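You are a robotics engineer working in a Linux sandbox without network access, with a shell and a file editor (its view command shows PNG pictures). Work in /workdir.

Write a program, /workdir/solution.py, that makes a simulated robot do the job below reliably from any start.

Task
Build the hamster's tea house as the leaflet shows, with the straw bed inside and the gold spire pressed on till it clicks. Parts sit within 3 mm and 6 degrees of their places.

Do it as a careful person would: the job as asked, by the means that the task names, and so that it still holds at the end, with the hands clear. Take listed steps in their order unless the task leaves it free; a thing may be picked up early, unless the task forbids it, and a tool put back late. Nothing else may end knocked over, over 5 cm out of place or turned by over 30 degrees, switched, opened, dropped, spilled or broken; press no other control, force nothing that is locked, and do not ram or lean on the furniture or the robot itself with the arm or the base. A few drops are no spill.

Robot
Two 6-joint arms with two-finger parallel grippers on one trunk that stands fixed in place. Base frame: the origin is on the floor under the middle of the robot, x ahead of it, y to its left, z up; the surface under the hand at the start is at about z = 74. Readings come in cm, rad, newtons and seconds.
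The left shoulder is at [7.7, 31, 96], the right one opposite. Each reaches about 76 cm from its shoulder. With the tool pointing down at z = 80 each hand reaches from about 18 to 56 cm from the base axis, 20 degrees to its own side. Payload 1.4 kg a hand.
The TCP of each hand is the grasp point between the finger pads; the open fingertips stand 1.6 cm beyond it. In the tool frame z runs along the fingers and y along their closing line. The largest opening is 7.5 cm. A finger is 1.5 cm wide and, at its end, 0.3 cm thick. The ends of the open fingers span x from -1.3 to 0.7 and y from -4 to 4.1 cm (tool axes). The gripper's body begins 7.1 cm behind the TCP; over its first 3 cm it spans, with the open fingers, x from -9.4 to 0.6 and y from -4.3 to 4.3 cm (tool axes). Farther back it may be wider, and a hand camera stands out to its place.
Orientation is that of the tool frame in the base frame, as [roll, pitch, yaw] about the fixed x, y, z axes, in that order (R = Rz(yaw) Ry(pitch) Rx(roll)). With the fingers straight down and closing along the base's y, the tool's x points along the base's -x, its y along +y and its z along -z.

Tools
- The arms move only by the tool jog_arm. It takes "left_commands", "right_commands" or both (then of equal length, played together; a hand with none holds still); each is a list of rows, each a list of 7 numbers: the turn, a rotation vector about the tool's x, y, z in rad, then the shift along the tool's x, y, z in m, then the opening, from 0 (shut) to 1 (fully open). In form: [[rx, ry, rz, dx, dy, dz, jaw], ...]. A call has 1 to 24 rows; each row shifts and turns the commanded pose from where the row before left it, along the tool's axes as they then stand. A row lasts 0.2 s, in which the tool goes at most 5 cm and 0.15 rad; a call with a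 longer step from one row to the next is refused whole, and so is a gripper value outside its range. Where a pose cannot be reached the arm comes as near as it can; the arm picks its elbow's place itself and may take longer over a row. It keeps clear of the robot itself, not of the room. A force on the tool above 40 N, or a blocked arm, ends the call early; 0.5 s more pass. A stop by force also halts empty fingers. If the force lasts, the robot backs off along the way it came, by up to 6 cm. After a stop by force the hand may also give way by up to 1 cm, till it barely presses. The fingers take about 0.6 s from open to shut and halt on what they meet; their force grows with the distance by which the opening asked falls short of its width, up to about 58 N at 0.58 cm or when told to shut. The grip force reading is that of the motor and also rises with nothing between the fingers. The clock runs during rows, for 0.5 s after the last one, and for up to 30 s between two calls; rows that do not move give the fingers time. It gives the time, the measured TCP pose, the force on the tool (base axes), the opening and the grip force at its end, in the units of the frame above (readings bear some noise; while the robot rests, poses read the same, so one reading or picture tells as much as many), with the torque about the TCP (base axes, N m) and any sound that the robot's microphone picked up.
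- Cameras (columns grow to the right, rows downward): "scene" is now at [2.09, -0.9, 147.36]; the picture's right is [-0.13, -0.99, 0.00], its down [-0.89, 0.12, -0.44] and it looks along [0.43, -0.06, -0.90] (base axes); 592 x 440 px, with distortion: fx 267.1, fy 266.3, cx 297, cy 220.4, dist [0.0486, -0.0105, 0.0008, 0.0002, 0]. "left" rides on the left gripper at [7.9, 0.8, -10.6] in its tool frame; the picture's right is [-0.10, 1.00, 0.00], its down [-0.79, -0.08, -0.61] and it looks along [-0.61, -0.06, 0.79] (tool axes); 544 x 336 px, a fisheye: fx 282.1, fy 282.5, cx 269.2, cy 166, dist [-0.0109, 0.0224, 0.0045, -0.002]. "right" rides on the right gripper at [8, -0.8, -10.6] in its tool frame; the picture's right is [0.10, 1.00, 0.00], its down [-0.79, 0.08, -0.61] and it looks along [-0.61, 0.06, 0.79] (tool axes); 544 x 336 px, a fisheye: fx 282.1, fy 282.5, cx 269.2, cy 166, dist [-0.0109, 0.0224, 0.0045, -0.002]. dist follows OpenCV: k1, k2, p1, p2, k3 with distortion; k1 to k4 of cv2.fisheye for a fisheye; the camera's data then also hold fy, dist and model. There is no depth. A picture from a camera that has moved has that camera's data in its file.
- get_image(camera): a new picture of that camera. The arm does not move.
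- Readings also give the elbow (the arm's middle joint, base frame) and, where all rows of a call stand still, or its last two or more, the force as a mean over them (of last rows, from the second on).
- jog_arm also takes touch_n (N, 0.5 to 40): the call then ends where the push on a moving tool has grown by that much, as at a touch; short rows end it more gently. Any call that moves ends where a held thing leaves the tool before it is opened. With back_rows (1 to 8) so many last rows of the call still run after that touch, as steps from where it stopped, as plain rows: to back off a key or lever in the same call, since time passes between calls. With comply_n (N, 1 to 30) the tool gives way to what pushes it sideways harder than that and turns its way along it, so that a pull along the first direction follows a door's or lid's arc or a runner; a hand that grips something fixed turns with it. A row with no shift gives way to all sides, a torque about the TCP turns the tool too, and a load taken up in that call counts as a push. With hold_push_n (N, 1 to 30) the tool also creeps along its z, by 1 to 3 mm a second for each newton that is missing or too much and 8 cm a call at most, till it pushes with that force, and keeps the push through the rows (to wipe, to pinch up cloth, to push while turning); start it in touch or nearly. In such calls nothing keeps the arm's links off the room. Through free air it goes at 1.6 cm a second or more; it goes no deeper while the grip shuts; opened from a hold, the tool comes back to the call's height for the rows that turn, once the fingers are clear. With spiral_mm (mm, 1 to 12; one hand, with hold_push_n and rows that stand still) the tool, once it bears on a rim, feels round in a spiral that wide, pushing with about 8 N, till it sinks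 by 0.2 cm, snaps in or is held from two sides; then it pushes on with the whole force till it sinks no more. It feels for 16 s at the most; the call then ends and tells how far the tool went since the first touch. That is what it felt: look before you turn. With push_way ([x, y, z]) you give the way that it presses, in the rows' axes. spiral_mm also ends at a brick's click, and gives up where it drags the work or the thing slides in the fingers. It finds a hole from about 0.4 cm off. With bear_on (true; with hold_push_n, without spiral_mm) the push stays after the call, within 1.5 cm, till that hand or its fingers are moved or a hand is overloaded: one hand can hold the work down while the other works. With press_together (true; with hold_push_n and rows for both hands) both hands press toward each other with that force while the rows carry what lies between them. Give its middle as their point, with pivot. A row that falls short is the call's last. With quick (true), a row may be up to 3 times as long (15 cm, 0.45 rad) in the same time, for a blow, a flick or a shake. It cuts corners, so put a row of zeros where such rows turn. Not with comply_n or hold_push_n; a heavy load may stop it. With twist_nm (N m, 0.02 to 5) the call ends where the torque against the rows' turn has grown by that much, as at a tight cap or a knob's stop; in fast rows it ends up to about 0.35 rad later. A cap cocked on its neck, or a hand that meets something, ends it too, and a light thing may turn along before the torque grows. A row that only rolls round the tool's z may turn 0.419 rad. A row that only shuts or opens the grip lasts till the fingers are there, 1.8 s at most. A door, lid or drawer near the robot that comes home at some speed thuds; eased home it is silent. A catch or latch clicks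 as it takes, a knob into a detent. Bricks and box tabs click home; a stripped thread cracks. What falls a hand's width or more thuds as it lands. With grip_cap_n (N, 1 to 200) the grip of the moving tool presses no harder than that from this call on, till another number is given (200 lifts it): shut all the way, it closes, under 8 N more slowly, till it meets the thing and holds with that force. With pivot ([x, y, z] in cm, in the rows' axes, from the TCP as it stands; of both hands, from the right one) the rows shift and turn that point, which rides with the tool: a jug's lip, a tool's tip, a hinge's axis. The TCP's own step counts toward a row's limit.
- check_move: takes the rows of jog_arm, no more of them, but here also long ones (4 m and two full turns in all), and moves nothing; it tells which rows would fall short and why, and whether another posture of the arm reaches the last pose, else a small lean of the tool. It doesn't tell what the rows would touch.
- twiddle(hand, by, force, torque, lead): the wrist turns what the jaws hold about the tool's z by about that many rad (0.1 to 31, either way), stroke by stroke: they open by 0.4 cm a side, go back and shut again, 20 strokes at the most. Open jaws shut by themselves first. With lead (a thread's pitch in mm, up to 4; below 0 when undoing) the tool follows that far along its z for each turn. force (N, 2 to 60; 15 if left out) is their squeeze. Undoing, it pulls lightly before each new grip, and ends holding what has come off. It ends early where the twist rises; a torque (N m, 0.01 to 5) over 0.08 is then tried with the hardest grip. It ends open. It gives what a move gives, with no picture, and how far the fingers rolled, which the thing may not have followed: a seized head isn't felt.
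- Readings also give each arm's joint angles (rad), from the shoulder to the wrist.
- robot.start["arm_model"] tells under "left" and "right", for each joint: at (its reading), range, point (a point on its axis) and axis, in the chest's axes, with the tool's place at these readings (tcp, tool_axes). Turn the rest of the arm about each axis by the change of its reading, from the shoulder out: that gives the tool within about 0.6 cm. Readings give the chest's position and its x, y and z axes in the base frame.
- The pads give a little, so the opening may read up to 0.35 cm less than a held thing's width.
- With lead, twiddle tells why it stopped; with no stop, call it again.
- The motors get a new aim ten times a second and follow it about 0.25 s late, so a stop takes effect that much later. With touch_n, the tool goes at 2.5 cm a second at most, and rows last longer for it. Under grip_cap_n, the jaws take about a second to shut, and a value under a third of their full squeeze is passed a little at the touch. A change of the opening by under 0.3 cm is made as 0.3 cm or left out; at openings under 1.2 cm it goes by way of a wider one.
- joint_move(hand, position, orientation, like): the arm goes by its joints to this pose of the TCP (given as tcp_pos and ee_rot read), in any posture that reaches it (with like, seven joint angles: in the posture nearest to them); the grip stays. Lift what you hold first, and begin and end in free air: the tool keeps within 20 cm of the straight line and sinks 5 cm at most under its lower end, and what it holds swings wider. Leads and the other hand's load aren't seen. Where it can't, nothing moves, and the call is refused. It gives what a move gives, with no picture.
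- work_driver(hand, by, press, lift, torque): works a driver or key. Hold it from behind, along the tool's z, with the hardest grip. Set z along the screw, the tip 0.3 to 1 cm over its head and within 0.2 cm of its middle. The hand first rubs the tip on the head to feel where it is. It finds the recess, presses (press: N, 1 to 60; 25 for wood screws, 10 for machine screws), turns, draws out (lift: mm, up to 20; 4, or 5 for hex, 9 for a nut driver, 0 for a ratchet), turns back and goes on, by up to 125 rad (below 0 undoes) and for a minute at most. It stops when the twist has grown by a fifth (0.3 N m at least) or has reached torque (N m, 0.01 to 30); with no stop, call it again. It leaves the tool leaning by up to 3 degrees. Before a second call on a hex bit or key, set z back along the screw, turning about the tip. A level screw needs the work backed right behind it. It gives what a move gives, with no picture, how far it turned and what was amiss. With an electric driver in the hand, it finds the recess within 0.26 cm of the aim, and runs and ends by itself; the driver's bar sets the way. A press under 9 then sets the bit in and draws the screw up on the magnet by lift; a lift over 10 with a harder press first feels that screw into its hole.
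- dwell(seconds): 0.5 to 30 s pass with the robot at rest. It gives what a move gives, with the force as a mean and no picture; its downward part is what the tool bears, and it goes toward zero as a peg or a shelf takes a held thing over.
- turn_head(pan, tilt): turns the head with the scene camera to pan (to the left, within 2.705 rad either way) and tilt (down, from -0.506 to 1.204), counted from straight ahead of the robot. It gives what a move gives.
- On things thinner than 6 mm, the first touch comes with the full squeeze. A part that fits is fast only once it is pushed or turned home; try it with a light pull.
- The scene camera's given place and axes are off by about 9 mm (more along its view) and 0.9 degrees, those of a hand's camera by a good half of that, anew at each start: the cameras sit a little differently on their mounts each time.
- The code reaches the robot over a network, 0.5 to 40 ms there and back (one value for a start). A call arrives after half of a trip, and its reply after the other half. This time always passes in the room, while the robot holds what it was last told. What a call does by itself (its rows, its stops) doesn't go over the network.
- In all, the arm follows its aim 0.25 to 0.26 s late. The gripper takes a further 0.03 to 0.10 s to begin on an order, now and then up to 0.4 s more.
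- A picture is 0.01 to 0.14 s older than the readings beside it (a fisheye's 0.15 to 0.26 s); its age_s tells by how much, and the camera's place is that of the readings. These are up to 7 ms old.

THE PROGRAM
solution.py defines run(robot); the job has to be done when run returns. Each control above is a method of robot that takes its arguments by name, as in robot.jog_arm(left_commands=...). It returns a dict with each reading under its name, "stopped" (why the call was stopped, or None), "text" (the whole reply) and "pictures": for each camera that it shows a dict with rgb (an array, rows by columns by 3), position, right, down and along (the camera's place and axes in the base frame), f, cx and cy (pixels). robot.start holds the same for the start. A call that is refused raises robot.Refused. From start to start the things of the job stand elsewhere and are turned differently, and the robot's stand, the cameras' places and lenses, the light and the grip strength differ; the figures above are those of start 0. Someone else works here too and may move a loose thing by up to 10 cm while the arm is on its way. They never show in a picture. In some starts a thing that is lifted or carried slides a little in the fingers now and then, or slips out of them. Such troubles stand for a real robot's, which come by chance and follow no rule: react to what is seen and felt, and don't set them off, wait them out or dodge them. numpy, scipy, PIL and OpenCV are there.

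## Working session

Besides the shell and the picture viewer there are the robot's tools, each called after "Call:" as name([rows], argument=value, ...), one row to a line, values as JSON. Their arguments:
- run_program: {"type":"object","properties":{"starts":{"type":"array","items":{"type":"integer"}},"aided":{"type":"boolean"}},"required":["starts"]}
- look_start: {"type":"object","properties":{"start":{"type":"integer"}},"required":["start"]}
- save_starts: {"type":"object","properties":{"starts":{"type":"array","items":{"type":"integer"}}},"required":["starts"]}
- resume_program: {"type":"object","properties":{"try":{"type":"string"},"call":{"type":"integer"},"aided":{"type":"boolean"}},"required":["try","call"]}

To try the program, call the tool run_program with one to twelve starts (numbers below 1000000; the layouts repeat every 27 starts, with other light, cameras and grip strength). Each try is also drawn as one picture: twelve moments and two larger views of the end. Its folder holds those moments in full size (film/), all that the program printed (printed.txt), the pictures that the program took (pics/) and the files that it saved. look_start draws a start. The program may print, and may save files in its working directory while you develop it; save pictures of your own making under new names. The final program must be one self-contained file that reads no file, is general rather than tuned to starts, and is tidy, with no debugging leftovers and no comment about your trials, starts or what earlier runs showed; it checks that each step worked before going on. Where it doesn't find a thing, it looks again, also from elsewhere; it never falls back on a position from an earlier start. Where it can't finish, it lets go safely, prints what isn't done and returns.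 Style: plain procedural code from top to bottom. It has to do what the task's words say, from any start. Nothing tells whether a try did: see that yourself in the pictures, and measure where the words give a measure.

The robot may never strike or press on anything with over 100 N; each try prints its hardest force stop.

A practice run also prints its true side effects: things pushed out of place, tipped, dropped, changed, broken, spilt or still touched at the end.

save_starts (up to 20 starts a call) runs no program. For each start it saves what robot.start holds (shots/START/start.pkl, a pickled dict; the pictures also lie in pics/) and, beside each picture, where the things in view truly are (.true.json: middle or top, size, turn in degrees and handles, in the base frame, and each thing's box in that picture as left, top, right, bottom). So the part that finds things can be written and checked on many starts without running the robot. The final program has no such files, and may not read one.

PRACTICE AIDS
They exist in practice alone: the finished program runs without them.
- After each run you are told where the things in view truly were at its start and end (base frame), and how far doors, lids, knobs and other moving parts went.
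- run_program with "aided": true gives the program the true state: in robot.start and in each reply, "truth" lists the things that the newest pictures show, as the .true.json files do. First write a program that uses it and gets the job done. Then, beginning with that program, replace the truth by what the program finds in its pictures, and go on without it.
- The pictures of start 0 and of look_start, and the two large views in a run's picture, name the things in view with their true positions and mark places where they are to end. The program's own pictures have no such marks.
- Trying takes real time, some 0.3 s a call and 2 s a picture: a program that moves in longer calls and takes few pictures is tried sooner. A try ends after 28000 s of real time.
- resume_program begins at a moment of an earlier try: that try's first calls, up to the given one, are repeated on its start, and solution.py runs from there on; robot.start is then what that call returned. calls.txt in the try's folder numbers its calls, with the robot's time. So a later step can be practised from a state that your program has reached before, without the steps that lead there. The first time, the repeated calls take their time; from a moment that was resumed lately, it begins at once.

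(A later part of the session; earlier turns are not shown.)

```bash
cd /workdir && cat src/p3*.py
```

```text
# ---------------------------------------------------------------- the kit

SIGNS = (-1, 1)
MAT, TABLE_TOP, MAT_HEIGHT = (15.0, 39.0), -1.7, 75.7
POST_HOLDERS = [(11.8, 18 + 5.8 * k, 1.0) for k in range(4)]
PAPER_HOLDER, DOOR_HOLDER = (5.2, 30, 0), (-0.8, 21.5, 0)
WINDOW_HOLDERS, RAIL_HOLDERS = [(-8.2, 22.5, 0), (-8.2, 33.5, 0)], [(-2.5, -32.5, 0), (-8, -32.5, 0)]
FRONT, MIDDLE, BACK, SIDE, VERANDA, DECK = -2.7, 1.5, 5.7, 5.4, -6.7, 1.2


def hole(half, z, at):
    return stack((half, half, z - 0.01), (half, half, z + 0.003), at=at), DARK


def board_model():
    """The mat with the floor's jig and the parts' holders."""
    pieces = [(box(-MAT[0], MAT[0], -MAT[1], MAT[1], TABLE_TOP, 0), GREEN)]
    slots = ([(at, 4.2, 0.24) for at in (PAPER_HOLDER, DOOR_HOLDER)] + [(at, 2.5, 0.24) for at in WINDOW_HOLDERS]
             + [(at, 2.3, 0.35) for at in RAIL_HOLDERS])
    for s in SIGNS:
        pieces += [(box(s * 7.76, s * 8.94, -2.4, 2.4, 0, 1), WOOD), (box(-2.4, 2.4, s * 7.66, s * 8.84, 0, 1), WOOD)]
        for (x, y, _), half, gap in slots:
            pieces.append((box(x + s * gap, x + s * (gap + 0.5), y - half, y + half, 0, 1.07), WOOD))
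    for at in POST_HOLDERS:
        pieces += [(stack((1.3, 1.3, 0), (1.3, 1.3, 0.96), at=at), WOOD), hole(0.5, 0.96, at)]
    return shape(pieces)


def floor_model():
    pieces = [(box(-7.7, 7.7, -7.6, 7.6, 0, DECK), (DARK, DARK, WOOD))]
    for s in SIGNS:
        pieces += [hole(0.51, DECK, (x, s * SIDE)) for x in (FRONT, BACK)]
        pieces += [hole(0.32, DECK, (VERANDA, s * y)) for y in (3.3, 6.7)]
        pieces += [(box(MIDDLE + s * 2.3, MIDDLE + s * 2.7, -3.3, 3.3, DECK, 1.5), WOOD),
                   (box(MIDDLE - 2.3, MIDDLE + 2.3, s * 2.9, s * 3.3, DECK, 1.5), WOOD)]
    return shape(pieces)


def post_model():
    """A post stands on its shoulder, at z = 0."""
    corner = np.vstack([box(0.23, 0.9, 0.23, 0.9, 0, 6.9), box(0.37, 0.9, 0.37, 0.9, 6.9, 7.2)[1::2]])
    return shape([(corner * [i, j, 1], RED) for i in SIGNS for j in SIGNS]
                 + [(stack((0.5, 0.5, 0), (0.5, 0.5, 6.9), (0.36, 0.36, 7.2)), (ANY, ANY, RED)),
                    (lathe((0.3, 7.2), (0.3, 8.05), (0.18, 8.2)), WOOD),
                    (stack((0.46, 0.46, 0), (0.46, 0.46, -0.8), (0.3, 0.3, -1)), WOOD)])


def wall_model(half):
    return shape([(box(-0.18, 0.18, -half, half, 0, 7.1), (WOOD, BROWN, BROWN))])


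def rail_model():
    return shape([(box(-0.3, 0.3, -2.3, 2.3, 2.83, 3.6), RED), (box(-0.18, 0.18, -1.4, 1.4, 1.7, 2.1), RED)]
                 + [(stack((0.3, 0.3, 0), (0.3, 0.3, 2.83), at=(0, 1.7 * s)), RED) for s in SIGNS])


def wide_roof_model():
    return shape([(stack((6.9, 8.1, 0), (6.9, 8.1, 0.4), (5.6, 6.8, 1.2)), GREY),
                  (stack((2, 2, 1.2), (2, 2, 2.7), (1.8, 1.8, 2.9)), WOOD)]
                 + [(lathe((0.36, 1.19), (0.36, 1.203), at=(4.2 * i, SIDE * j), n=8), DARK) for i in SIGNS for j in SIGNS])


def storey_model():
    walls = [(box(2.04, 2.5, -2.5, 2.5, 0, 3.6) @ rz(k * np.pi / 2), RED) for k in range(4)]
    panes = [(box(2.49, 2.51, s * 0.14, s * 1.57, 0.88, 2.72) @ rz(k * np.pi / 2), ANY) for k in range(4) for s in SIGNS]
    return shape(walls + panes)


def top_roof_model():
    return shape([(stack((1.8, 1.8, 0), (2, 2, 0.2), (2, 2, 0.8)), ANY),
                  (stack((4.2, 4.2, 0.8), (4.2, 4.2, 1.11), (1.06, 1.06, 2.82)), GREY),
                  (lathe((0.9, 2.82), (0.9, 4.2)), RED), (lathe((0.31, 4.2), (0.31, 4.95), (0.2, 5.1)), WOOD)])


def spire_model():
    return shape([(lathe((0.75, 0), (0.75, 1.1), (0.46, 2.05), (0.04, 3.2)), GOLD)])


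def bed_model():
    return shape([(box(-1.8, 1.8, -2.8, 2.8, 0, 1.2), STRAW)] + [(box(1.8 * s, 2.2 * s, -2.8, 2.8, 0, 1.2), MOSS) for s in SIGNS])


def holds_of(grips):
    """All ways for the tool to point at the grips: its turns in the part's frame, with each grip's point, width and dislike."""
    holds = []
    for point, axis, width, dislike in grips:
        for closing in (axis, -axis):
            for angle in np.radians(np.arange(0, 360, 7.5)):
                along = rotm(closing * angle) @ (X if axis[2] else -Z)
                holds.append((np.array([np.cross(closing, along), closing, along]).T, point, width, dislike))
    return [np.array(column, float) for column in zip(*holds)]


def kind(name, model, colour, turns, bites, grips, rests, holders=(), entry=0.0, rocks=0.0):
    """A sort of part, which looks alike in so many turns about its z and meets a seat first at its own height `entry`.
    A grip is a point, a closing axis, a width and a dislike; the fingertips reach beyond the point by one of the bites.
    A rest is a way to lie on the table, with its number of like turns. Holders are seats where it can wait.
    Let go at a tilt of up to `rocks`, it settles upright."""
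    lo, hi = model['lo'].min(0), model['hi'].max(0)
    return dict(name=name, model=model, colour=colour, turns=turns, bites=bites, holds=holds_of(grips), rests=rests,
                holders=[(np.eye(3), np.array(at, float), 1.0) for at in holders], entry=entry * Z, rocks=rocks,
                skin=skin(model, 0.8), sole=skin(model, np.linalg.norm(hi - lo) / 28),
                middle=(lo + hi) / 2, radius=np.linalg.norm(hi - lo) / 2, span=hi[:2].max())


def wall_kind(half):
    grips = [((0, y, 6.2), X, 0.36, abs(y) / 5) for y in np.linspace(1.7 - half, half - 1.7, 5)]
    return kind('wall', wall_model(half), WOOD, 2, (1.2,), grips, [(LYING, 1)], [PAPER_HOLDER, DOOR_HOLDER] + WINDOW_HOLDERS)


UPRIGHT, LYING = np.eye(3), ry(np.pi / 2)
POST_HOLES = [(BACK, -SIDE, DECK), (FRONT, -SIDE, DECK), (BACK, SIDE, DECK), (FRONT, SIDE, DECK)]
BED = kind('bed', bed_model(), STRAW, 2, (0.45, 0.3, 0.15),
           [((0, y, 1.0), X, 4.4, abs(y) / 2) for y in (0, -1.1, 1.1, -2, 2)]
           + [((x, 0, 1.0), Y, 5.6, abs(x) / 2) for x in (0, -0.8, 0.8, -1.5, 1.5)], [(UPRIGHT, 2)])
POST = kind('post', post_model(), RED, 4, (1.5, 0.6), [((0, 0, 5.4), axis, 1.8, 0) for axis in (X, Y)], [(LYING, 1)],
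            POST_HOLDERS + POST_HOLES, entry=-1.0)
LONG_WALL, SHORT_WALL = wall_kind(4.85), wall_kind(3.65)
RAIL = kind('railing', rail_model(), RED, 2, (1.0, 0.6), [((0, 0, 3.2), X, 0.6, 0), ((0, 0, 3.2), Y, 4.6, 2)], [(LYING, 1)],
            RAIL_HOLDERS)
WIDE_ROOF = kind('wide roof', wide_roof_model(), GREY, 2, (0.7, 0.5, 0.3), [((0, 0, 2.3), axis, 4.0, 0) for axis in (X, Y)],
                 [(UPRIGHT, 2)])
STOREY = kind('storey', storey_model(), RED, 4, (1.2, 0.6), [((0, 0, 2.2), axis, 5.0, 0) for axis in (X, Y)],
              [(UPRIGHT, 4), (LYING, 1)], rocks=0.26)
TOP_ROOF = kind('pointed roof', top_roof_model(), GREY, 4, (0.6, 0.45, 0.3),
                [((0, 0, 3.7), rz(k * np.pi / 8)[0], 1.8, 0) for k in range(8)], [(UPRIGHT, 4)])
SPIRE = kind('spire', spire_model(), GOLD, 12, (0.55, 0.4, 0.25), [((0, 0, 0.9), rz(k * np.pi / 6)[1], 1.5, 0) for k in range(6)],
             [(UPRIGHT, 12), (LYING, 1), (ry(1.88), 1)], rocks=0.26)

TABLE = shape([(box(-19, 62, -70, 60, -5, TABLE_TOP), ANY)])
ROOM = shape([(np.array([[x, y, z] for y in (-28, 36) for x, z in ((15.5, -2), (27, 27), (40, 27), (40, -2))]), ANY),
              (box(-80, 80, -90, -67, -2, 90), ANY)])  # where the leaflet may stand, and the room's wall
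PLATFORM = shape([(box(-30, 17.7, -43, 43, 50, 91.5), ANY)])  # in the robot's frame, with the margin that it keeps


def finger_model(*levels, side):
    """A finger from sections (front x, back x, thickness, z) in the tool's frame, with the jaws shut."""
    sections = [[[x, 0, z], [back, 0, z], [x, side * thick, z], [back, side * thick / 2, z]] for x, back, thick, z in levels]
    return shape([(np.array(a + b), HAND) for a, b in zip(sections, sections[1:])])


FINGER_END = 1.55
FINGERS = [finger_model((0.58, -0.68, 0.27, FINGER_END), (0.74, -2.8, 0.63, -1.41), (1.05, -5.1, 1.82, -5.1), side=s)
           for s in SIGNS]
KNUCKLES = [finger_model((1, -7, 1.9, -5.1), (1, -9.2, 2.3, -5.8), (1, -9.2, 2.3, -6.7), side=s) for s in SIGNS]
WEB = finger_model((-1, -2.1, 0.8, -0.1), (-2, -3.7, 1.4, -1.8), (-3, -5.4, 2, -3), (-4, -9.3, 2.6, -4.5), (-4, -9.3, 2.6, -5.5), side=1)
PALM = shape([(box(-9.3, 0.6, -4.3, 4.3, -8.7, -6.7), HAND), (lathe((3, -8.7), (3, -19), at=(-4.4, 0), n=8), HAND)])
FINGER_SKIN = np.vstack([skin(FINGERS[1], 0.5), skin(KNUCKLES[1], 1.2), skin(WEB, 0.9)])
PALM_SKIN = skin(PALM, 1.5)
```

```bash
cd /workdir && cat src/p4*.py src/dev.py
```

```text
# ---------------------------------------------------------------- where the hands truly are

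FRICTION = np.array([10, 24, 19, 18, 16, 16]) * 1e-3  # how far a joint trails its command
PLAY = np.array([3.5, 3, 3, 1, 1, 1]) * 1e-3  # how far a link trails its motor
# An arm's faults: joint offsets, the place of its foot, the tool's turn and shift, and the sag of four joints.
FAULTS = np.r_[[0.04] * 6, [1.5] * 3, [0.01] * 3, [0.3] * 3, [0.015] * 4]
DRIFT = np.r_[[0.003] * 6, [0.04] * 3, [0.002] * 3, [0.03] * 3, [0] * 4]


class Trouble(Exception):
    """A step has not worked."""


def read_pose(reply, name):
    return Rotation.from_euler('xyz', reply[name + '_ee_rot']).as_matrix(), np.array(reply[name + '_tcp_pos'], float)


def camera_pose(picture):
    axes = np.array([picture['right'], picture['down'], picture['along']]).T
    return Rotation.from_matrix(axes).as_matrix(), np.array(picture['position'], float)


def new_arm(start, name, side):
    foot = np.array([6, 30 * side, 96.0])
    R, t = read_pose(start, name)
    q = inverse(R, t - foot)[0]
    tool = node()
    return dict(name=name, side=side, foot=foot, q=q, motor=q, aim=(R, t - foot), push=np.zeros(6), jaw=1.0, held=None,
                anchored=False, opening=7.5, lag=np.array([FRICTION, FRICTION]), stick=1.3 * np.array([FRICTION, FRICTION]),
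                fault=np.zeros(19), doubt=np.diag(FAULTS ** 2), tool=tool, seen_at=q,
                eye=node(*chain(undo((R, t)), camera_pose(start['pictures'][name])), parent=tool),
                fingers=[node(model=m, parent=tool) for m in FINGERS],
                body=[node(model=m, parent=tool) for m in KNUCKLES + [PALM]])


def other(arm):
    return S['arms'][arm is S['arms'][0]]


def bending(q, fault):
    _, lean, elbow, wrist, swing, _ = q.T
    fore, pitch, none = np.sin(lean + elbow - CRANK), lean + elbow + wrist, 0 * lean
    levers = [none, np.sin(lean) + 0.7 * fore, fore, np.sin(pitch), np.sin(swing) * np.cos(pitch), none]
    return fault[:6] + np.array(levers).T * [0, *fault[15:], 0]


def tool_pose(arm, q, fault=None):
    """The tool's pose in the board's frame at these joint readings."""
    fault = arm['fault'] if fault is None else fault
    R, t = forward(q + bending(q, fault))
    return R @ rotm(fault[9:12]), arm['foot'] + fault[6:9] + t + R @ fault[12:15]


def joints_for(arm, pose):
    """The joint readings that put the tool in a pose, and the room (about cm) that is left to the arm's limits."""
    fault = arm['fault']
    R = pose[0] @ rotm(-fault[9:12])
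    bent, stretch = inverse(R, pose[1] - R @ fault[12:15] - arm['foot'] - fault[6:9])
    q = bent - bending(bent - bending(bent, fault), fault)
    return q, np.minimum(stretch, 20 * np.minimum(q - Q_LOW, Q_HIGH - q).min(-1))


def difference(goal, pose, point=np.zeros(3)):
    """The shift of a point of the tool, and the turn, that lead from a pose to the goal."""
    return np.r_[goal[1] - pose[1] + (goal[0] - pose[0]) @ point, rotv(goal[0] @ pose[0].T)]


def uncertainty(arm):
    """How the tool's pose depends on the faults, the faults' covariance after the last moves, and the pose's."""
    q, fault = arm['q'], arm['fault']
    pose = tool_pose(arm, q)
    slopes = np.array([difference(tool_pose(arm, q, fault + 1e-4 * axis), pose) for axis in np.eye(19)]).T * 1e4
    doubt = arm['doubt'] + np.diag(DRIFT ** 2) * np.clip(np.abs(q - arm['seen_at']).max() * 5, 0.3, 1.5)
    return slopes, doubt, slopes @ doubt @ slopes.T


def learn(arm):
    """Takes the tool's pose, as just fitted to a picture, into the estimate of the arm's faults (a Kalman step)."""
    slopes, doubt, expected = uncertainty(arm)
    gain = doubt @ slopes.T @ np.linalg.inv(expected)
    for _ in range(3):
        arm['fault'] = arm['fault'] + gain @ difference(world(arm['tool']), tool_pose(arm, arm['q']))
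    arm['doubt'] = doubt - gain @ slopes @ doubt + gain @ arm['tool']['cover'] @ gain.T
    arm['seen_at'] = arm['q']


def take_readings(reply):
    S['reply'] = reply
    for arm in S['arms']:
        R, t = read_pose(reply, arm['name'])
        arm['motor'] = inverse(R, t - arm['foot'])[0]
        arm['q'] = np.clip(arm['q'], arm['motor'] - PLAY, arm['motor'] + PLAY)
        arm['tool']['R'], arm['tool']['t'] = tool_pose(arm, arm['q'])
        arm['gap'] = reply[arm['name'] + '_finger_gap']
        for piece, side in zip(arm['fingers'] + arm['body'], SIGNS * 2):
            piece['t'] = side * arm['gap'] / 2 * Y


# ---------------------------------------------------------------- moving the arms

def holding(arm):
    return -0.45 < arm['gap'] - arm['width'] < 0.25 and arm['gap'] > 0.12


def anchor(arm):
    """Sets the commanded pose to where the arm is. After that it is known, as rows only ever add to it."""
    R, t = arm['aim'] = forward(arm['motor'])
    arm['push'] = np.zeros(6)
    try:
        take_readings(S['robot'].joint_move(hand=arm['name'], position=(t + arm['foot']).tolist(),
                                            orientation=Rotation.from_matrix(R).as_euler('xyz').tolist(),
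                                            like=list(S['reply'][arm['name'] + '_joint angles'])))
        arm['anchored'] = True
    except S['robot'].Refused:
        arm['anchored'] = False


def command(arm, targets, **options):
    """Sends joint targets, a row or more for each. Tells whether they were all played."""
    rows = []
    R0, t0 = arm['aim']
    for q in targets:
        R, t = forward(np.clip(q, Q_LOW, Q_HIGH))
        turn = rotv(R0.T @ R)
        count = int(max(np.linalg.norm(turn) / 0.145, np.linalg.norm(t - t0) / 4.8)) + 1
        for k in range(count):
            shift = (R0 @ rotm(turn * k / count)).T @ (t - t0) / count
            rows.append([*(turn / count).tolist(), *(shift / 100).tolist(), float(arm['jaw'])])
        R0, t0 = R, t
    for first in range(0, len(rows), 24):
        reply = S['robot'].jog_arm(**{arm['name'] + '_commands': rows[first:first + 24]}, **options)
        take_readings(reply)
        S['heard'] += reply['text']
        if reply['stopped'] or 'out of reach' in reply['text']:
            log('STOP', arm['name'], reply['stopped'], [l for l in reply['text'].split('\n') if 'reach' in l])  #D
            anchor(arm)
            break
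    else:
        arm['aim'] = R0, t0
    if arm['held'] is not None and not holding(arm):
        raise Trouble('the %s has slipped from the fingers' % arm['held']['kind']['name'])
    return arm['aim'][1] is t0


def lag_for(arm, step):
    return np.sign(step) * np.where(step > 0, arm['lag'][1], arm['lag'][0])


def follow(arm, path):
    """Runs through a path of joint readings, each joint led by as much as it trails."""
    targets, last, lead, run_up = [], arm['q'], np.zeros(6), np.zeros(6)
    for q in path:
        step = q - last
        run_up = np.where(step * run_up > 0, run_up + step, step)
        lead = np.where(np.abs(run_up) > 2e-3, lag_for(arm, step), 0)
        targets.append(q + lead)
        last = q
    if not command(arm, targets + targets[-1:] * 2 + [path[-1]]):
        return False
    for j in np.flatnonzero(np.abs(run_up) > 0.03):
        way = int(run_up[j] > 0)
        trailed = (targets[-1][j] - arm['q'][j]) * np.sign(run_up[j])
        arm['lag'][way, j] += 0.4 * (np.clip(trailed, 0.3 * FRICTION[j], 1.7 * FRICTION[j]) - arm['lag'][way, j])
    arm['push'] = np.zeros(6)
    log(arm['name'], 'follow', len(path), 'dq', ((arm['q'] - path[-1]) * 1e3).round(), 't', arm['tool']['t'].round(2))  #D
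    return True


def rest(arm, rows=2):
    """Takes the strain off the joints, so that they stand still."""
    arm['push'] = np.zeros(6)
    return command(arm, [arm['motor']] * rows)


def set_jaws(arm, opening, **options):
    arm['jaw'] = min(opening / 7.5, 1.0)
    arm['push'] = np.zeros(6)
    command(arm, [arm['motor']] * 5, **options)


def joint_slopes(arm, point):
    """How a point of the tool shifts, and how the tool turns, with each joint."""
    pose = tool_pose(arm, arm['q'])
    return np.array([difference(tool_pose(arm, arm['q'] + 1e-4 * axis), pose, point) for axis in np.eye(6)]).T * 1e4


def joint_step(arm, goal, point, slack):
    """The step of as few and as light joints as will bring a point of the tool within slack of the goal.
    Slack is sideways (cm), along the shoulder's arc (cm of height), in lean and in yaw (degrees)."""
    pose, slopes = tool_pose(arm, arm['q']), joint_slopes(arm, point)
    scale = np.diag([slack[0], slack[0], 0, *np.radians([slack[2], slack[2], slack[3]])])
    scale[:, 2] = slopes[:, 1] / slopes[2, 1] * slack[1]
    slopes, miss = np.linalg.solve(scale, slopes), np.linalg.solve(scale, difference(goal, pose, point))
    step = np.zeros(6)
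    if np.abs(miss).max() > 1:
        for joints in ([1], [3, 4], [3, 4, 5], [1, 3, 4, 5], [0, 1, 3, 4, 5], [1, 2, 3, 4, 5], [0, 1, 2, 3, 4, 5]):
            step[:] = 0
            step[joints] = np.linalg.lstsq(slopes[:, joints], miss, rcond=None)[0]
            if np.abs(miss - slopes @ step).max() < 0.75:
                break
        effect = np.abs(slopes * step).max(0)
        step[effect < min(0.4, effect.max())] = 0
    log('    miss', miss.round(1), 'step', (step * 1e3).round(), 'push', (arm['push'] * 1e3).round())  #D
    return step


def nudge(arm, step, hardest):
    """Commands a small step. A joint that friction has held back gets pushed a little harder each time."""
    way = np.sign(step)
    push = np.where(way == np.sign(arm['push']), np.abs(arm['push']) + 2e-3, 0.8 * np.abs(lag_for(arm, step)))
    arm['push'] = way * np.minimum(push, hardest * FRICTION)
    if not command(arm, [np.where(way == 0, arm['motor'], arm['q'] + step + arm['push'])] * 2):
        raise Trouble('the arm was stopped')


def tap(arm, step):
    """Moves joints by a small step with a short pulse, which ends before a joint that breaks free can run on."""
    before, way = arm['motor'], np.sign(step)
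    step = np.abs(arm['q'] + step + way * PLAY - before) * np.abs(way)
    step *= min(1, 0.014 / step.max())
    sides = (way > 0).astype(int), np.arange(6)
    arm['push'] = np.zeros(6)
    if not command(arm, [before + way * (arm['stick'][sides] + step / 0.5), before]):
        raise Trouble('the arm was stopped')
    short = np.clip(step - way * (arm['motor'] - before), -0.006, 0.006) * np.abs(way)
    arm['stick'][sides] = np.clip(arm['stick'][sides] + 0.8 * short, 0.5 * FRICTION, 3 * FRICTION)


def trim(arm, goal, point, slack, tries=12):
    """Brings a point of the tool to rest within slack of the goal, in free air."""
    for _ in range(tries):
        step = joint_step(arm, goal, point, slack)
        if not step.any():
            return True
        if np.abs(step).max() < 0.03:
            tap(arm, step)
        elif not follow(arm, [arm['q'] + step * share for share in (0.4, 0.8, 1)]):
            raise Trouble('the arm was stopped')
    return False


# ---- development aids (never in the final file)
import time, pickle, io, base64, os, traceback
np.set_printoptions(precision=2, suppress=True, linewidth=200)
DEV = dict(n=0, rec=[], t=0, t0=time.time(), cpu0=time.process_time(), out=None, snaps=True, dir='.')
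def log(*a):
    if DEV['out'] is None: DEV['out'] = open(os.path.join(DEV['dir'], 'log.txt'), 'w')
    DEV['out'].write('[%d] ' % DEV['n'] + ' '.join('%.2f' % x if isinstance(x, (float, np.floating)) else str(x) for x in a) + '\n'); DEV['out'].flush()
def _names():
    out = {}
    for k, v in globals().items():
        if k.isupper() and k not in ('S', 'DEV'):
                out[k] = v
                if 'model' in v: out[k + '.model'] = v['model']
            elif isinstance(v, list) and v and isinstance(v[0], dict):
                for i, w in enumerate(v): out['%s.%d' % (k, i)] = w
    return out
def dumps(x):
    ids = {id(v): k for k, v in _names().items()}
    class P(pickle.Pickler):
        def persistent_id(s, o): return ids.get(id(o))
    b = io.BytesIO(); P(b).dump(x); return b.getvalue()
def loads(b):
    names = _names()
    class U(pickle.Unpickler):
        def persistent_load(s, k): return names[k]
    return U(io.BytesIO(b)).load()
def slim(r):
    r = {k: v for k, v in r.items() if k not in ('arm_model',)}
    r['pictures'] = {c: {k: v for k, v in p.items() if k != 'rgb'} for c, p in (r.get('pictures') or {}).items()}
    return r
def checkpoint(label):
    log('=====', label, 'robot t', DEV['t'], 'real', time.time() - DEV['t0'], 'cpu', time.process_time() - DEV['cpu0'])
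    if DEV['snaps']:
        st = {k: v for k, v in S.items() if k not in ('robot', 'views')}; st['reply'] = slim(st['reply'])
        open(os.path.join(DEV['dir'], 'ck_%04d.pkl' % DEV['n']), 'wb').write(dumps(st))
        flush()
def flush():
    if DEV['rec']: pickle.dump(DEV['rec'], open(os.path.join(DEV['dir'], 'rec.pkl'), 'wb'))
class Recorder:
    def __init__(s, robot):
        s.r = robot; s.start = robot.start; s.Refused = robot.Refused
        DEV['rec'].append((DEV['n'], 'start', {}, slim(robot.start)))
    def __getattr__(s, name):
        def call(**k):
            DEV['n'] += 1
            try: r = getattr(s.r, name)(**k)
            except s.Refused as e:
                DEV['rec'].append((DEV['n'], name, k, str(e))); log('REFUSED', name, e); raise
            DEV['rec'].append((DEV['n'], name, k, slim(r))); DEV['t'] = r.get('t', DEV['t'])
            if r.get('truth'): DEV['truth'] = r['truth']
            return r
        return call
def overlay(view, lines, job=0, sc=2):
    im = cv2.resize(np.clip(view['rgb'], 0, 255).astype('u1')[..., ::-1], None, fx=sc, fy=sc, interpolation=cv2.INTER_CUBIC)
    if lines is not None:
        for i in np.flatnonzero(lines['job'] == job) if 'job' in lines else range(len(lines['pixel'])):
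            p = (lines['pixel'][i] + .5) * sc - .5
            c = (255, 255, 0) if 'met' not in lines else (0, 255, 0) if lines['met'][i] else (255, 0, 255) if lines['clear'][i] else (255, 100, 0)
            cv2.circle(im, (int(round(p[0] * 16)), int(round(p[1] * 16))), 14, c, -1, cv2.LINE_AA, 4)
    return im[::-1, ::-1].copy() if view['lens']['model'] == 'fisheye' else im
def snap(views, lines, label=''):
    if DEV['snaps']:
        for j, v in enumerate(views):
            cv2.imwrite(os.path.join(DEV['dir'], 'o_%04d_%s%d.jpg' % (DEV['n'], label, j)), overlay(v, lines, j), [1, 80])
def show(pose):
    return 't %s r %s' % (pose[1].round(2), np.degrees(rotv(pose[0])).round(1))
```

```bash
cd /workdir && cat src/p5*.py
```

```text
# ---------------------------------------------------------------- keeping clear

def balls(arm, q):
    """Middles and radii of balls that cover the arm and its camera; the last four cover the hand."""
    shoulder, elbow, pitch_joint, yaw_joint, t, wrist, R = links(q + bending(q, arm['fault']))
    middles = [*np.linspace(shoulder, elbow, 4), *np.linspace(elbow, pitch_joint, 5)[1:], yaw_joint,
               yaw_joint + 6.5 * wrist[:, 0], t + R @ (arm['eye']['t'] + [0.7, 0, -0.9]), t + R @ [3.5, 0, -12.3],
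               *(t + np.array([[-4.4, 0, -12], [-4, 0, -6.5], [-1.5, 0, -3], [0, 0, 0]]) @ R.T)]
    radii = [4.5] * 8 + [4, 4, 2, 1.5, 4, 7, 5, 4]
    return np.array(middles) + arm['foot'] + arm['fault'][6:9], np.array(radii)


def hand_points(arm, q, opening):
    """Balls on the hand (of no size) and round the arm: middles, radii and the berth that each should be given."""
    finger = FINGER_SKIN + opening / 2 * Y
    points = np.vstack([finger, finger * [1, -1, 1], PALM_SKIN])
    R, t = tool_pose(arm, q)
    middles, radii = (values[4:-4] for values in balls(arm, q))
    return (np.vstack([points @ R.T + t, middles]), np.r_[np.zeros(len(points)), radii],
            np.r_[np.clip(0.22 - 0.07 * points[:, 2], 0, 0.7), np.full(len(radii), 0.7)])


def clearance(points, radii, things):
    """How far each ball stays from the things, up to 3 cm."""
    gaps = np.full(len(points), 3.0)
    for thing in things:
        R, t = world(thing)
        model, local = thing['model'], (points - t) @ R
        near = np.maximum(model['lo'].min(0) - local, local - model['hi'].max(0)).max(1) < radii + gaps
        if near.any():
            gaps[near] = np.minimum(gaps[near], outside(model, local[near]) - radii[near])
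    return gaps


def arms_apart(arm, q, other_q=None):
    (a, ra), (b, rb) = balls(arm, q), balls(other(arm), other(arm)['q'] if other_q is None else other_q)
    return (cdist(a, b) - ra[:, None] - rb).min()


def obstacles(*but):
    return [thing for thing in S['things'] + S['room'] if not any(thing is b for b in but)]


def platform(arm, q):
    """The robot's own body where the arm believes it to be, at these joint readings."""
    R, t = forward(q)
    return node(*chain(tool_pose(arm, q), undo((R, t + arm['foot']))), PLATFORM)


def room_at(arm, q, opening, things):
    """The clearance of the hand, and of what it holds, from these things."""
    points, radii, berth = hand_points(arm, q, opening)
    radii = radii + berth
    if arm['held'] is not None:
        R, t = chain(tool_pose(arm, q), (arm['held']['R'], arm['held']['t']))
        load = arm['held']['kind']['skin'] @ R.T + t
        points, radii = np.vstack([points, load]), np.r_[radii, np.zeros(len(load))]
    return min(clearance(points, radii, things).min(), 2 + clearance(points, radii, [platform(arm, q)]).min() * 2)


def paced(path, speed):
    """Spreads rows over a path of joint readings, `speed` cm to a row and slower at both ends."""
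    path = np.array(path)
    poses = [forward(q) for q in path]
    lengths = [max(np.linalg.norm(b[1] - a[1]), 30 * np.linalg.norm(rotv(b[0] @ a[0].T)), 1e-6) for a, b in zip(poses, poses[1:])]
    along = np.r_[0, np.cumsum(lengths)]
    marks = [along[-1]]
    while marks[-1] > 0:
        marks.append(marks[-1] - min(speed, 0.5 * len(marks), 0.7 + 0.6 * marks[-1]))
    return [np.array([np.interp(mark, along, column) for column in path.T]) for mark in marks[-2::-1]]


def straight(arm, start, end):
    """Joint readings along the straight line between two poses of the tool."""
    turn = rotv(end[0] @ start[0].T)
    count = int(np.linalg.norm(end[1] - start[1])) + 2
    return [joints_for(arm, (rotm(turn * k) @ start[0], start[1] + (end[1] - start[1]) * k))[0] for k in np.linspace(0, 1, count)]


def glide(arm, goal, speed=1.5):
    if not follow(arm, paced(straight(arm, world(arm['tool']), goal), speed)):
        raise Trouble('the arm was stopped')


def raised(arm, pose, height):
    """Joint readings from a pose up to a height. Where the arm is too short for that, the tool leans outward."""
    path, lean = [], 0.0
    out = unit((pose[1] - arm['foot'] - arm['fault'][6:9]) * [1, 1, 0])
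    for z in np.linspace(pose[1][2], max(height, pose[1][2]), int(max(height - pose[1][2], 0) / 1.5) + 2):
        while True:
            q, spare = joints_for(arm, (rotm(np.cross(out, Z) * lean) @ pose[0], np.r_[pose[1][:2], z]))
            if spare > 0.6 or lean > 0.7 or not path:
                break
            lean += 0.04
        path.append(np.clip(q, Q_LOW + 0.03, Q_HIGH - 0.03))
    return path


def route(arm, goal):
    """A path to the goal: up, across at the least height that clears everything well, and down. None if there is none."""
    start, things = world(arm['tool']), obstacles(arm['held'])
    near = np.linalg.norm(goal[1][:2] - start[1][:2]) < 4 and degrees_between(goal[0][:, 0], start[0][:, 0]) < 20
    things += [] if near else [node(model=LOW_AIR)]
    best, lowest = (-9, None), min(start[1][2], goal[1][2])
    for height in np.arange(lowest, 38, 2.0):
        up, down = raised(arm, start, height), raised(arm, goal, height)[::-1]
        across = list(np.linspace(up[-1], down[0], int(np.abs(down[0] - up[-1]).max() / 0.05) + 2))
        room = 2.0
        for q in across[::-1]:
            room = min(room, room_at(arm, q, max(arm['gap'], 7.5 * arm['jaw']), things))
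            if room <= best[0]:
                break
        if room > best[0]:
            best = room, up + across + down
        if room >= 2:
            break
    return best[1] if best[0] > 0.7 else None


LOW_AIR = shape([(box(-22, 22, -55, 50, -2, 3.5), ANY)])  # loose parts may lie anywhere in here


def parked(arm):
    return DOWN, arm['foot'] + arm['fault'][6:9] + [20, 15 * arm['side'], 3]


def crosses(arm, path):
    """Whether a path comes too near to the other arm."""
    return min(arms_apart(arm, q) for q in path) < min(4, arms_apart(arm, arm['q']) - 0.5)


def travel(arm, goal):
    """Takes the tool to a pose in free air; the other arm makes way if it has to."""
    for _ in range(3):
        path = route(arm, goal)
        if path is not None and other(arm)['held'] is None and crosses(arm, path):
            park(other(arm))
        if path is None:
            raise Trouble('there is no free way for the %s hand' % arm['name'])
        if follow(arm, paced(path, 3.5)):
            if not arm['anchored']:
                anchor(arm)
            return
    raise Trouble('the %s arm was stopped on its way' % arm['name'])


def park(arm):
    if np.linalg.norm(arm['tool']['t'] - parked(arm)[1]) > 3:
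        path = route(arm, parked(arm))
        if path is None or not follow(arm, paced(path, 3.5)):
            raise Trouble('the %s arm cannot withdraw' % arm['name'])


# ---------------------------------------------------------------- choosing grips and viewpoints

def strain(arm, poses, height):
    """How awkward it is for the arm to work at these poses of the tool and at a height over them."""
    q, spare = joints_for(arm, poses)
    spare = np.minimum(spare, joints_for(arm, lifted(poses, height))[1])
    lean = np.degrees(np.arccos(np.clip(-poses[0][..., 2, 2], -1, 1)))
    cost = (np.maximum(lean - 15, 0) / 25) ** 2 + np.maximum(3 - spare, 0) ** 2 / 3 + np.maximum(poses[0][..., 2, 0], -0.2)
    return np.where((spare > 0.9) & (lean < 70), cost + q ** 2 @ [0, 0, 0, 0, 0.1, 0.05], np.inf)


def finger_room(arm, pose, part, width, around):
    """How cramped it is for the hand to come straight down on a part and shut, and the opening that is best for that."""
    path = [joints_for(arm, lifted(pose, height))[0] for height in (0, 1.5, 3, 5)]
    best = np.inf, None
    for slack in (2.2, 1.2, 0.8):
        room, opening = 2.5, min(width + slack, 7.5)
        for q, gap in [(path[0], width + 0.4)] + [(q, opening) for q in path]:
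            points, radii, berth = hand_points(arm, q, gap)
            room = min(room, (clearance(points, radii, around) / berth).min(), 3 * room_at(arm, q, gap, []) - 5)
            if room < 0.45 or clearance(points, radii, [part]).min() < 0.1:
                if gap < opening:
                    return best
                break
        else:
            best = min(best, (0.7 * (2.2 - slack) + 2.5 - room + 6 * max(1 - room, 0), opening))
            if room > 2:
                break
    return best


def grip_options(part, seats):
    """Each way (cost, arm, number of the hold, seat) to hold the part such that an arm reaches it and one of the seats."""
    sort, options = part['kind'], []
    turns, points, _, dislikes = sort['holds']
    poses = chain(world(part), (turns, points))
    for arm in S['arms']:
        first = strain(arm, poses, 4) + dislikes
        for failed, R in part['failures']:
            first += 2 * (failed is arm) * ((poses[0] * R).sum((1, 2)) > 2.8)
        numbers = np.flatnonzero(first < np.inf)
        for seat in seats:
            poses_there = chain(seat, (turns[numbers], points[numbers]))
            costs = first[numbers] + strain(arm, poses_there, seat[2] + 2.5)
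            if sort is SPIRE and seat[2]:
                costs[poses_there[0][:, 2, 2] > -0.76] = np.inf  # too oblique for pressing
            options += [(cost, arm, number, seat) for cost, number in zip(costs, numbers) if cost < np.inf]
    return sorted(options, key=lambda option: option[0])


def plan_grip(part, seats, worst=np.inf):
    """The best grip with room for the fingers at both ends: `hold` is the tool's pose in the part's frame."""
    sort, best, around, known = part['kind'], None, obstacles(part, part.get('for')), {}
    for cost, arm, number, seat in grip_options(part, seats)[:1500]:
        if cost >= worst:
            break
        R, point, width, _ = (column[number] for column in sort['holds'])
        for bite in sort['bites']:
            hold, key = (R, point - (FINGER_END - bite) * R[:, 2]), (arm['name'], number, bite)
            if key not in known:
                known[key] = finger_room(arm, chain(world(part), hold), part, width, around)
            total = cost + known[key][0] + 1.5 * (1 - bite / sort['bites'][0])
            if total < worst:
                total += 0.6 * finger_room(arm, chain(seat, hold), node(*seat[:2], sort['model']), width, around)[0]
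            if total < worst:
                worst = total
                best = dict(arm=arm, hold=hold, point=point, width=width, opening=known[key][1], seat=seat, cost=total)
    return best


def seats_at(sort, pose, depth):
    """A seat is a pose of the part and how deep it goes in there. These are all that look alike."""
    return [(pose[0] @ rz(2 * np.pi * k / sort['turns']), pose[1], depth) for k in range(sort['turns'])]


def on_mat(sort, R, spot):
    """The pose of a part that is turned so and touches the mat, with its middle over a spot."""
    t = spot - R @ sort['middle']
    return R, t - (sort['model']['points'] @ R[2] + t[2]).min() * Z


def stations(part):
    """Where a part can be set down to be gripped anew: the pose that it then has, and the seats that lead to it."""
    sort, found = part['kind'], []
    others = [thing for thing in S['things'] if thing is not part and thing is not part.get('for') and thing['parent'] is None]
    for R, t, depth in sort['holders']:
        if clearance(sort['skin'] + t, 0 * sort['skin'][:, 0], others[2:]).min() > 0.3:
            found.append(((R, t), seats_at(sort, (R, t), depth)))
    if found and world(part)[0][2, 2] > 0.9:
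        return found
    under, disc = ground(np.zeros(3), 42, others), lathe(*[(r, 0) for r in np.linspace(0.3, sort['radius'] + 0.7, 8)], n=32)
    spots = [np.array([x, y, 0.0]) for x in np.arange(-12, 13, 4) for y in np.arange(-36, 37, 4)]
    spots = [spot for spot in spots if np.abs(under(np.clip(spot + disc, -42, 42))).max() < 0.1]
    spots.sort(key=lambda spot: abs(abs(spot[1]) - 14) + 0.5 * abs(spot[0] + 6))
    for spot in spots[:8] + spots[8:32:4]:
        for face, turns in sort['rests'][:2]:
            for yaw in np.arange(0, 2 * np.pi / turns - 0.01, np.pi / 4):
                pose = on_mat(sort, rz(yaw) @ face, spot)
                seats = seats_at(sort, pose, 0)
                for tilt in (-sort['rocks'], sort['rocks']) if face is UPRIGHT and sort['rocks'] else ():
                    seats += [(*on_mat(sort, R @ ry(tilt), spot), 0) for R, _, _ in seats[:sort['turns']]]
                found.append((pose, seats))
    return found


def plan_move(part, seats, stops):
    """The first grip of the easiest way to one of the seats, with so many stops at most to grip the part anew."""
    best = plan_grip(part, seats) if stops == 0 else plan_move(part, seats, stops - 1)
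    if stops == 0 or best is not None and (best['cost'] < 6 or stops > 1):
        return best
    ways = []
    for pose, leading in stations(part):
        there = dict(part, R=pose[0], t=pose[1], failures=[], **{'for': part.get('for', part)})
        first, second = grip_options(part, leading), grip_options(there, seats)
        if first and (second or stops > 1):
            ways.append((first[0][0] + (second[0][0] if second else 0), there, leading))
    for least, there, leading in sorted(ways, key=lambda way: way[0])[:20]:
        worst = np.inf if best is None else best['cost'] - 3
        first = plan_grip(part, leading, worst) if least < worst else None
        second = first and plan_move(there, seats, stops - 1)
        if second and first['cost'] + second['cost'] < worst:
            best = dict(first, cost=first['cost'] + second['cost'] + 3)
            if stops > 1:
                break
    return best


def looking_at(arm, point, distance, heading, slope):
    """The tool's pose in which its camera sees a point, just clear of the fingertips, from this direction."""
    sight = unit(arm['eye']['R'] @ [0, -0.27, 1])
    R = rz(heading) @ ry(slope - np.arctan2(sight[2], -sight[0])) @ DOWN
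    return R, point - R @ (arm['eye']['t'] + distance * sight)


def viewpoint(arm, points, things, distances, slopes, across=None, other_q=None):
    """A pose from which the hand's camera sees the points well, if need be from across another line of sight."""
    middle, here, options = points.mean(0), world(arm['tool']), []
    for heading in np.radians(np.arange(-135, 136, 15)):
        for slope in np.radians(slopes):
            for distance in distances:
                pose = looking_at(arm, middle, distance, heading, slope)
                q, spare = joints_for(arm, pose)
                if spare > 1.5 and (other_q is None or min(arms_apart(arm, q, o) for o in other_q) > 6):
                    cost = 0.02 * distance + 0.05 * q[5] ** 2 + 0.003 * np.linalg.norm(pose[1] - here[1])
                    cost += 0.3 * abs(slope - np.radians(slopes[0]))
                    cost += 0 if across is None else np.cos(heading - np.arctan2(across[1], across[0])) ** 2
                    options.append((cost, pose, q))
    best, least = None, np.inf
    for cost, pose, q in sorted(options, key=lambda option: option[0]):
        if cost >= least:
            break
        eye = pose[1] + pose[0] @ arm['eye']['t']
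        distance = np.linalg.norm(points - eye, axis=1)
        cost += 1.5 * np.mean(cast(things, eye, (points - eye) / distance[:, None])[0] < distance - 0.5)
        if cost < least and room_at(arm, q, 7.5, obstacles() + [node(model=LOW_AIR)]) > 2.2:
            path = [] if other_q is None else route(arm, pose)
            if other_q is None or path is not None and not crosses(arm, path):
                best, least = pose, cost
    return best
```

```bash
cd /workdir && cat src/p6*.py
```

```text
# ---------------------------------------------------------------- looking

MAT_COLOUR = np.array([82, 105, 85.0])


def make_view(picture, camera, parent):
    """A picture on a camera's node, scaled so that the lit mat has its usual colour."""
    rgb = picture['rgb'].astype(np.float32)
    soft = cv2.GaussianBlur(rgb, (0, 0), 1.5)[::2, ::2].reshape(-1, 3)
    warm, blue = np.log((soft[:, [0, 2]] + 8) / (soft[:, [1]] + 8)).T
    mat = soft[(warm < -0.1) & (np.abs(blue + 0.2) < 0.25) & (soft[:, 1] > 28)]
    if len(mat) > 600:
        S['gain'][camera] = MAT_COLOUR / np.median(mat[mat[:, 1] >= np.median(mat[:, 1])], axis=0)
    rgb *= S['gain'].get(camera, 1)
    lens = {key: picture.get(key) for key in ('f', 'fy', 'cx', 'cy', 'dist', 'model')}
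    return dict(node(parent=parent), lens=lens, rgb=rgb, maps=colour_maps(rgb))


def take_view(camera, parent):
    return make_view(S['robot'].get_image(camera=camera)['pictures'][camera], camera, parent)


def sights():
    """All that can be seen or can hide something."""
    return S['things'] + S['room'][:1] + [piece for arm in S['arms'] for piece in arm['fingers'] + arm['body']]


def landmarks():
    return [thing for thing in S['things'] if thing['fixed']]


def share_met(lines, things, wanted):
    """The share of these things' outlines that lay on edges of the pictures."""
    if lines is None:
        return 0.0
    numbers = [k for k, thing in enumerate(things) if any(thing is w for w in wanted)]
    mine = np.isin(lines['number'], numbers) & lines['clear']
    return lines['met'][mine].sum() / (mine.sum() + 3)


def calibrate(arm, views):
    """Finds how the camera sits on its hand, from the fingers' outlines."""
    pieces = arm['fingers'] + arm['body']
    loosen(arm['eye'], leeway(0.45, 0.6), arm['eye']['t'])
    lines = fit([(view, pieces, arm['fingers']) for view in views], [arm['eye']], 24)
    log('mount', arm['name'], share_met(lines, pieces, pieces), arm['eye']['prior'][3] @ arm['eye']['step'])  #D
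    snap(views, lines, 'mount')  #D


def place_camera(mover, view, spread, pivot, reach):
    """Moves a camera's carrier till the landmarks fit its picture, searching wider as long as they fit poorly."""
    things, start, best = sights(), (mover['R'], mover['t']), (-1, None)
    for wider in (1, 1.6, 2.5, 4):
        mover['R'], mover['t'] = start
        lines = fit([(view, things, landmarks())], [loosen(mover, wider * spread, pivot)], min(int(wider * reach), 70), 5.0)
        share = share_met(lines, things, things)
        log('    camera', wider, reach, share, 0 if lines is None else lines['clear'].sum(), mover['step'])  #D
        if share > best[0] + 0.05:
            best = share, dict(mover)
        if share > 0.6:
            break
    mover.update(best[1])
    return best[0]


def find_board(picture):
    """The board's pose in the robot's frame, from a picture of the scene camera, whose node is put in place too."""
    camera = S['scene']
    camera['R'], camera['t'] = read = camera_pose(picture)
    view = make_view(picture, 'scene', camera)
    flat = np.stack(np.meshgrid(np.arange(0, 100, 0.5), np.arange(-90, 90, 0.5), [MAT_HEIGHT]), -1)[:, :, 0]
    most = 0
    for yaw in np.radians(np.arange(-20, 21, 2)):
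        pixels = project(view, flat @ rz(yaw).T)
        green = lookup(view['maps'][GREEN], pixels) * inside(view, pixels)
        green = cv2.GaussianBlur(cv2.blur(green, (int(4 * MAT[0]), int(4 * MAT[1]))), (0, 0), 2)
        if green.max() > most:
            most, board = green.max(), (rz(yaw), rz(yaw) @ flat.reshape(-1, 3)[green.argmax()])
    if most < 0.2:
        return None
    camera['R'], camera['t'] = chain(undo(board), read)
    share = place_camera(camera, view, leeway(1.2, 1.2), np.zeros(3), 8)
    log('board', most, share, show(board))  #D
    R, t = chain(read, undo(world(camera)))
    sight = t - read[1]
    return (rz(rotv(R)[2]), t + sight * (MAT_HEIGHT - t[2]) / sight[2]) if share > 0.35 else None


def scene_view():
    view = take_view('scene', S['scene'])
    fit([(view, sights(), landmarks())], [loosen(S['scene'], leeway(0.1, 0.1), np.zeros(3))], 4)
    return view


def hand_view(arm):
    """A picture from a hand at rest, with the hand fitted to the landmarks."""
    view = take_view(arm['name'], arm['eye'])
    spread = np.linalg.cholesky(uncertainty(arm)[2])
    blur = view['lens']['f'] * (np.linalg.norm(spread[:3]) / 25 + np.linalg.norm(spread[3:]))
    view['share'] = place_camera(arm['tool'], view, spread, arm['tool']['t'], int(np.clip(1.5 * blur, 8, 50)))
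    return view


def look(arms, part=None, spread=None, pivot=None, reach=12):
    """Finds where these hands truly are, and fits a part within its spread. Gives the views and how well the part fits."""
    rest(arms[0], 3)
    views, things, share = [hand_view(arm) for arm in arms], sights(), 0.0
    free, wanted = [arm['tool'] for arm in arms], [mark for mark in landmarks() if mark is not part]
    if part is not None:
        fit([(view, things, [part]) for view in views], [loosen(part, spread, pivot)], reach, 3.0)
        free, wanted = free + [part], wanted + [part]
    lines = fit([(view, things, wanted) for view in views], free, 4, 3.5)
    snap(views, lines)  #D
    if part is not None:
        share = share_met(lines, things, [part])
    log('look', [(a['name'], round(v['share'], 2), difference(world(a['tool']), tool_pose(a, a['q'])) * [1, 1, 1, 57, 57, 57]) for a, v in zip(arms, views)])  #D
    if part is not None: log('  part', part['kind']['name'], share, spread @ part['step'] * [1, 1, 1, 57, 57, 57], show(world(part)))  #D
    for arm, view in zip(arms, views):
        if view['share'] > 0.3:
            learn(arm)
    return views, share


# ---------------------------------------------------------------- finding loose parts

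def middle_of(part):
    R, t = world(part)
    return t + R @ part['kind']['middle']


def ground(centre, radius, things):
    """A function that gives the height of the surface under points near the centre."""
    steps = np.arange(-radius, radius + 0.2, 0.2)
    eye = np.r_[centre[:2], 600]
    rays = np.stack(np.meshgrid(steps, steps, [-600], indexing='ij'), -1).reshape(-1, 3)
    rays /= np.linalg.norm(rays, axis=1)[:, None]
    heights = np.maximum(600 + cast(things, eye, rays)[0] * rays[:, 2], TABLE_TOP).reshape(len(steps), -1)
    return lambda points: heights[tuple(np.clip(np.round((points[:, :2] - centre[:2] + radius) / 0.2), 0, len(steps) - 1).astype(int).T)]


def stray_colour(view, sort, things):
    """A map of the pixels in the part's own colour that no known thing accounts for."""
    own = view['maps'][sort['colour']]
    pixels = np.stack(np.meshgrid(np.arange(0, own.shape[1], 2), np.arange(0, own.shape[0], 2)), -1)
    colour = cast(things, world(view)[1], rays_of(view, pixels.reshape(-1, 2)))[1].reshape(pixels.shape[:2])
    known = cv2.dilate(np.isin(colour, (sort['colour'], HAND)).astype(np.uint8), np.ones((3, 3), np.uint8))
    return own * (1 - cv2.resize(known, own.shape[::-1], interpolation=cv2.INTER_NEAREST))


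def likely_places(view, sort, stray, count):
    """Places on the table where the stray colour gathers in a patch of the part's size."""
    flat = np.stack(np.meshgrid(np.arange(-21, 24, 0.25), np.arange(-56, 52, 0.25), [0.5 * sort['middle'][2]]), -1)[:, :, 0]
    pixels = project(view, flat)
    plan = lookup(stray, pixels) * inside(view, pixels, 0)
    size = sort['radius'] / 0.25
    patch = cv2.GaussianBlur(plan, (0, 0), 0.4 * size) - 0.7 * cv2.GaussianBlur(plan, (0, 0), size)
    places = []
    while len(places) < count and patch.max() > 0.04:
        places.append(flat.reshape(-1, 3)[patch.argmax()])
        patch[np.linalg.norm(flat - places[-1], axis=2) < 1.2 * sort['radius']] = 0
    return places


def patch_of(view, sort, stray, place, things):
    """A grid of pixels round a place, with their rays, their colours and how far known things let them see."""
    eye = world(view)[1]
    half = 1.5 * sort['radius'] * view['lens']['f'] / np.linalg.norm(place - eye)
    pixels = project(view, place) + np.stack(np.meshgrid(*[np.linspace(-half, half, 30)] * 2), -1)
    rays, seen = rays_of(view, pixels.reshape(-1, 2)), inside(view, pixels, 0).ravel()
    return dict(eye=eye, rays=rays[seen], far=cast(things, eye, rays[seen])[0], stray=lookup(stray, pixels).ravel()[seen],
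                maps=np.array([lookup(one, pixels).ravel()[seen] for one in view['maps']]))


def overlap(patch, part):
    """How well the part's colours cover those of a patch (0 to 1), and the shift that would centre them."""
    far, colour, _, _ = cast([part], patch['eye'], patch['rays'])
    shown = far < patch['far'] + 0.3
    tinted = np.flatnonzero(shown & (colour != ANY))
    own = shown & (colour == part['kind']['colour'])
    if not own.any() or patch['stray'].sum() < 1:
        return 0.0, np.zeros(3)
    rays = np.array([patch['stray'] @ patch['rays'], patch['rays'][own].sum(0)])
    ends = rays * (middle_of(part) - patch['eye'])[2] / rays[:, 2:]
    return patch['maps'][colour[tinted], tinted].sum() / (len(tinted) + patch['stray'][~own].sum()), ends[0] - ends[1]


def lay(part, R, middle, under, downhill):
    """Lays a part, turned so, on the surface under its middle; over a step it leans till it lies lowest."""
    sort, lowest = part['kind'], np.inf
    for lean in np.arange(0, 0.75 if downhill.any() else 0.01, 0.07):
        leaned = rotm(np.cross(Z, downhill) * lean) @ R
        points = (sort['sole'] - sort['middle']) @ leaned.T + middle
        rise = (under(points) - points[:, 2]).max()
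        if rise < lowest - 0.03:
            lowest, part['R'], part['t'] = rise, leaned, middle - leaned @ sort['middle'] + rise * Z


def resting_spread(part, shift, turn):
    """A part that lies level can only slide and swivel; one that leans over a step is less sure."""
    up = Z @ world(part)[0]
    level = min(abs(degrees_between(up, Z) - degrees_between(Z @ face, Z)) for face, _ in part['kind']['rests']) < 2.5
    return leeway((shift, shift, 0.04 if level else 0.2), (0.7, 0.7, turn) if level else (4, 4, turn))


def guesses(patch, part, place, things):
    """Ways for the part to rest near a place, the best match first."""
    sort, found = part['kind'], []
    under = ground(place, 2 * sort['radius'] + 1, things)
    ring = lathe((0.8 * sort['radius'], 0))
    slope = under(place + ring) @ ring
    downhill = -unit(slope) * (np.linalg.norm(slope) > sort['radius'])
    for face, turns in sort['rests']:
        for yaw in np.arange(0, 2 * np.pi / turns - 0.01, np.pi / 12):
            middle = place
            for _ in range(3):
                lay(part, rz(yaw) @ face, middle, under, downhill)
                match, shift = overlap(patch, part)
                found.append((match, part['R'], part['t']))
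                middle = middle + shift * min(1, 0.5 * sort['radius'] / (np.linalg.norm(shift) + 1e-6))
            found[-3:] = [max(found[-3:], key=lambda guess: guess[0])]
    return sorted(found, key=lambda guess: -guess[0])


def find_in(view, part):
    """Looks for a part all over a picture and leaves it at the best match. Tells how good that is (0 to 1)."""
    sort, things = part['kind'], [thing for thing in sights() if thing is not part]
    solid = [thing for thing in S['things'] if thing is not part and thing['parent'] is None]
    stray, best = stray_colour(view, sort, things), (0.0, part['R'], part['t'])
    for place in likely_places(view, sort, stray, 3):
        patch = patch_of(view, sort, stray, place, things)
        for first, part['R'], part['t'] in guesses(patch, part, place, solid)[:4]:
            if first > 0.2 and first > 0.6 * best[0]:
                loosen(part, resting_spread(part, 0.5, 8), middle_of(part))
                reach = int(np.clip(view['lens']['f'] / np.linalg.norm(place - patch['eye']), 6, 16))
                lines = fit([(view, things + [part], [part])], [part], reach, 2.5)
                merit = (overlap(patch, part)[0] + share_met(lines, things + [part], [part])) / 2
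                log('    guess', sort['name'], place, first, merit, show(world(part)))  #D
                if merit > best[0]:
                    best = merit, part['R'], part['t']
    merit, part['R'], part['t'] = best
    log('find', sort['name'], merit, show(world(part)))  #D
    return merit
```

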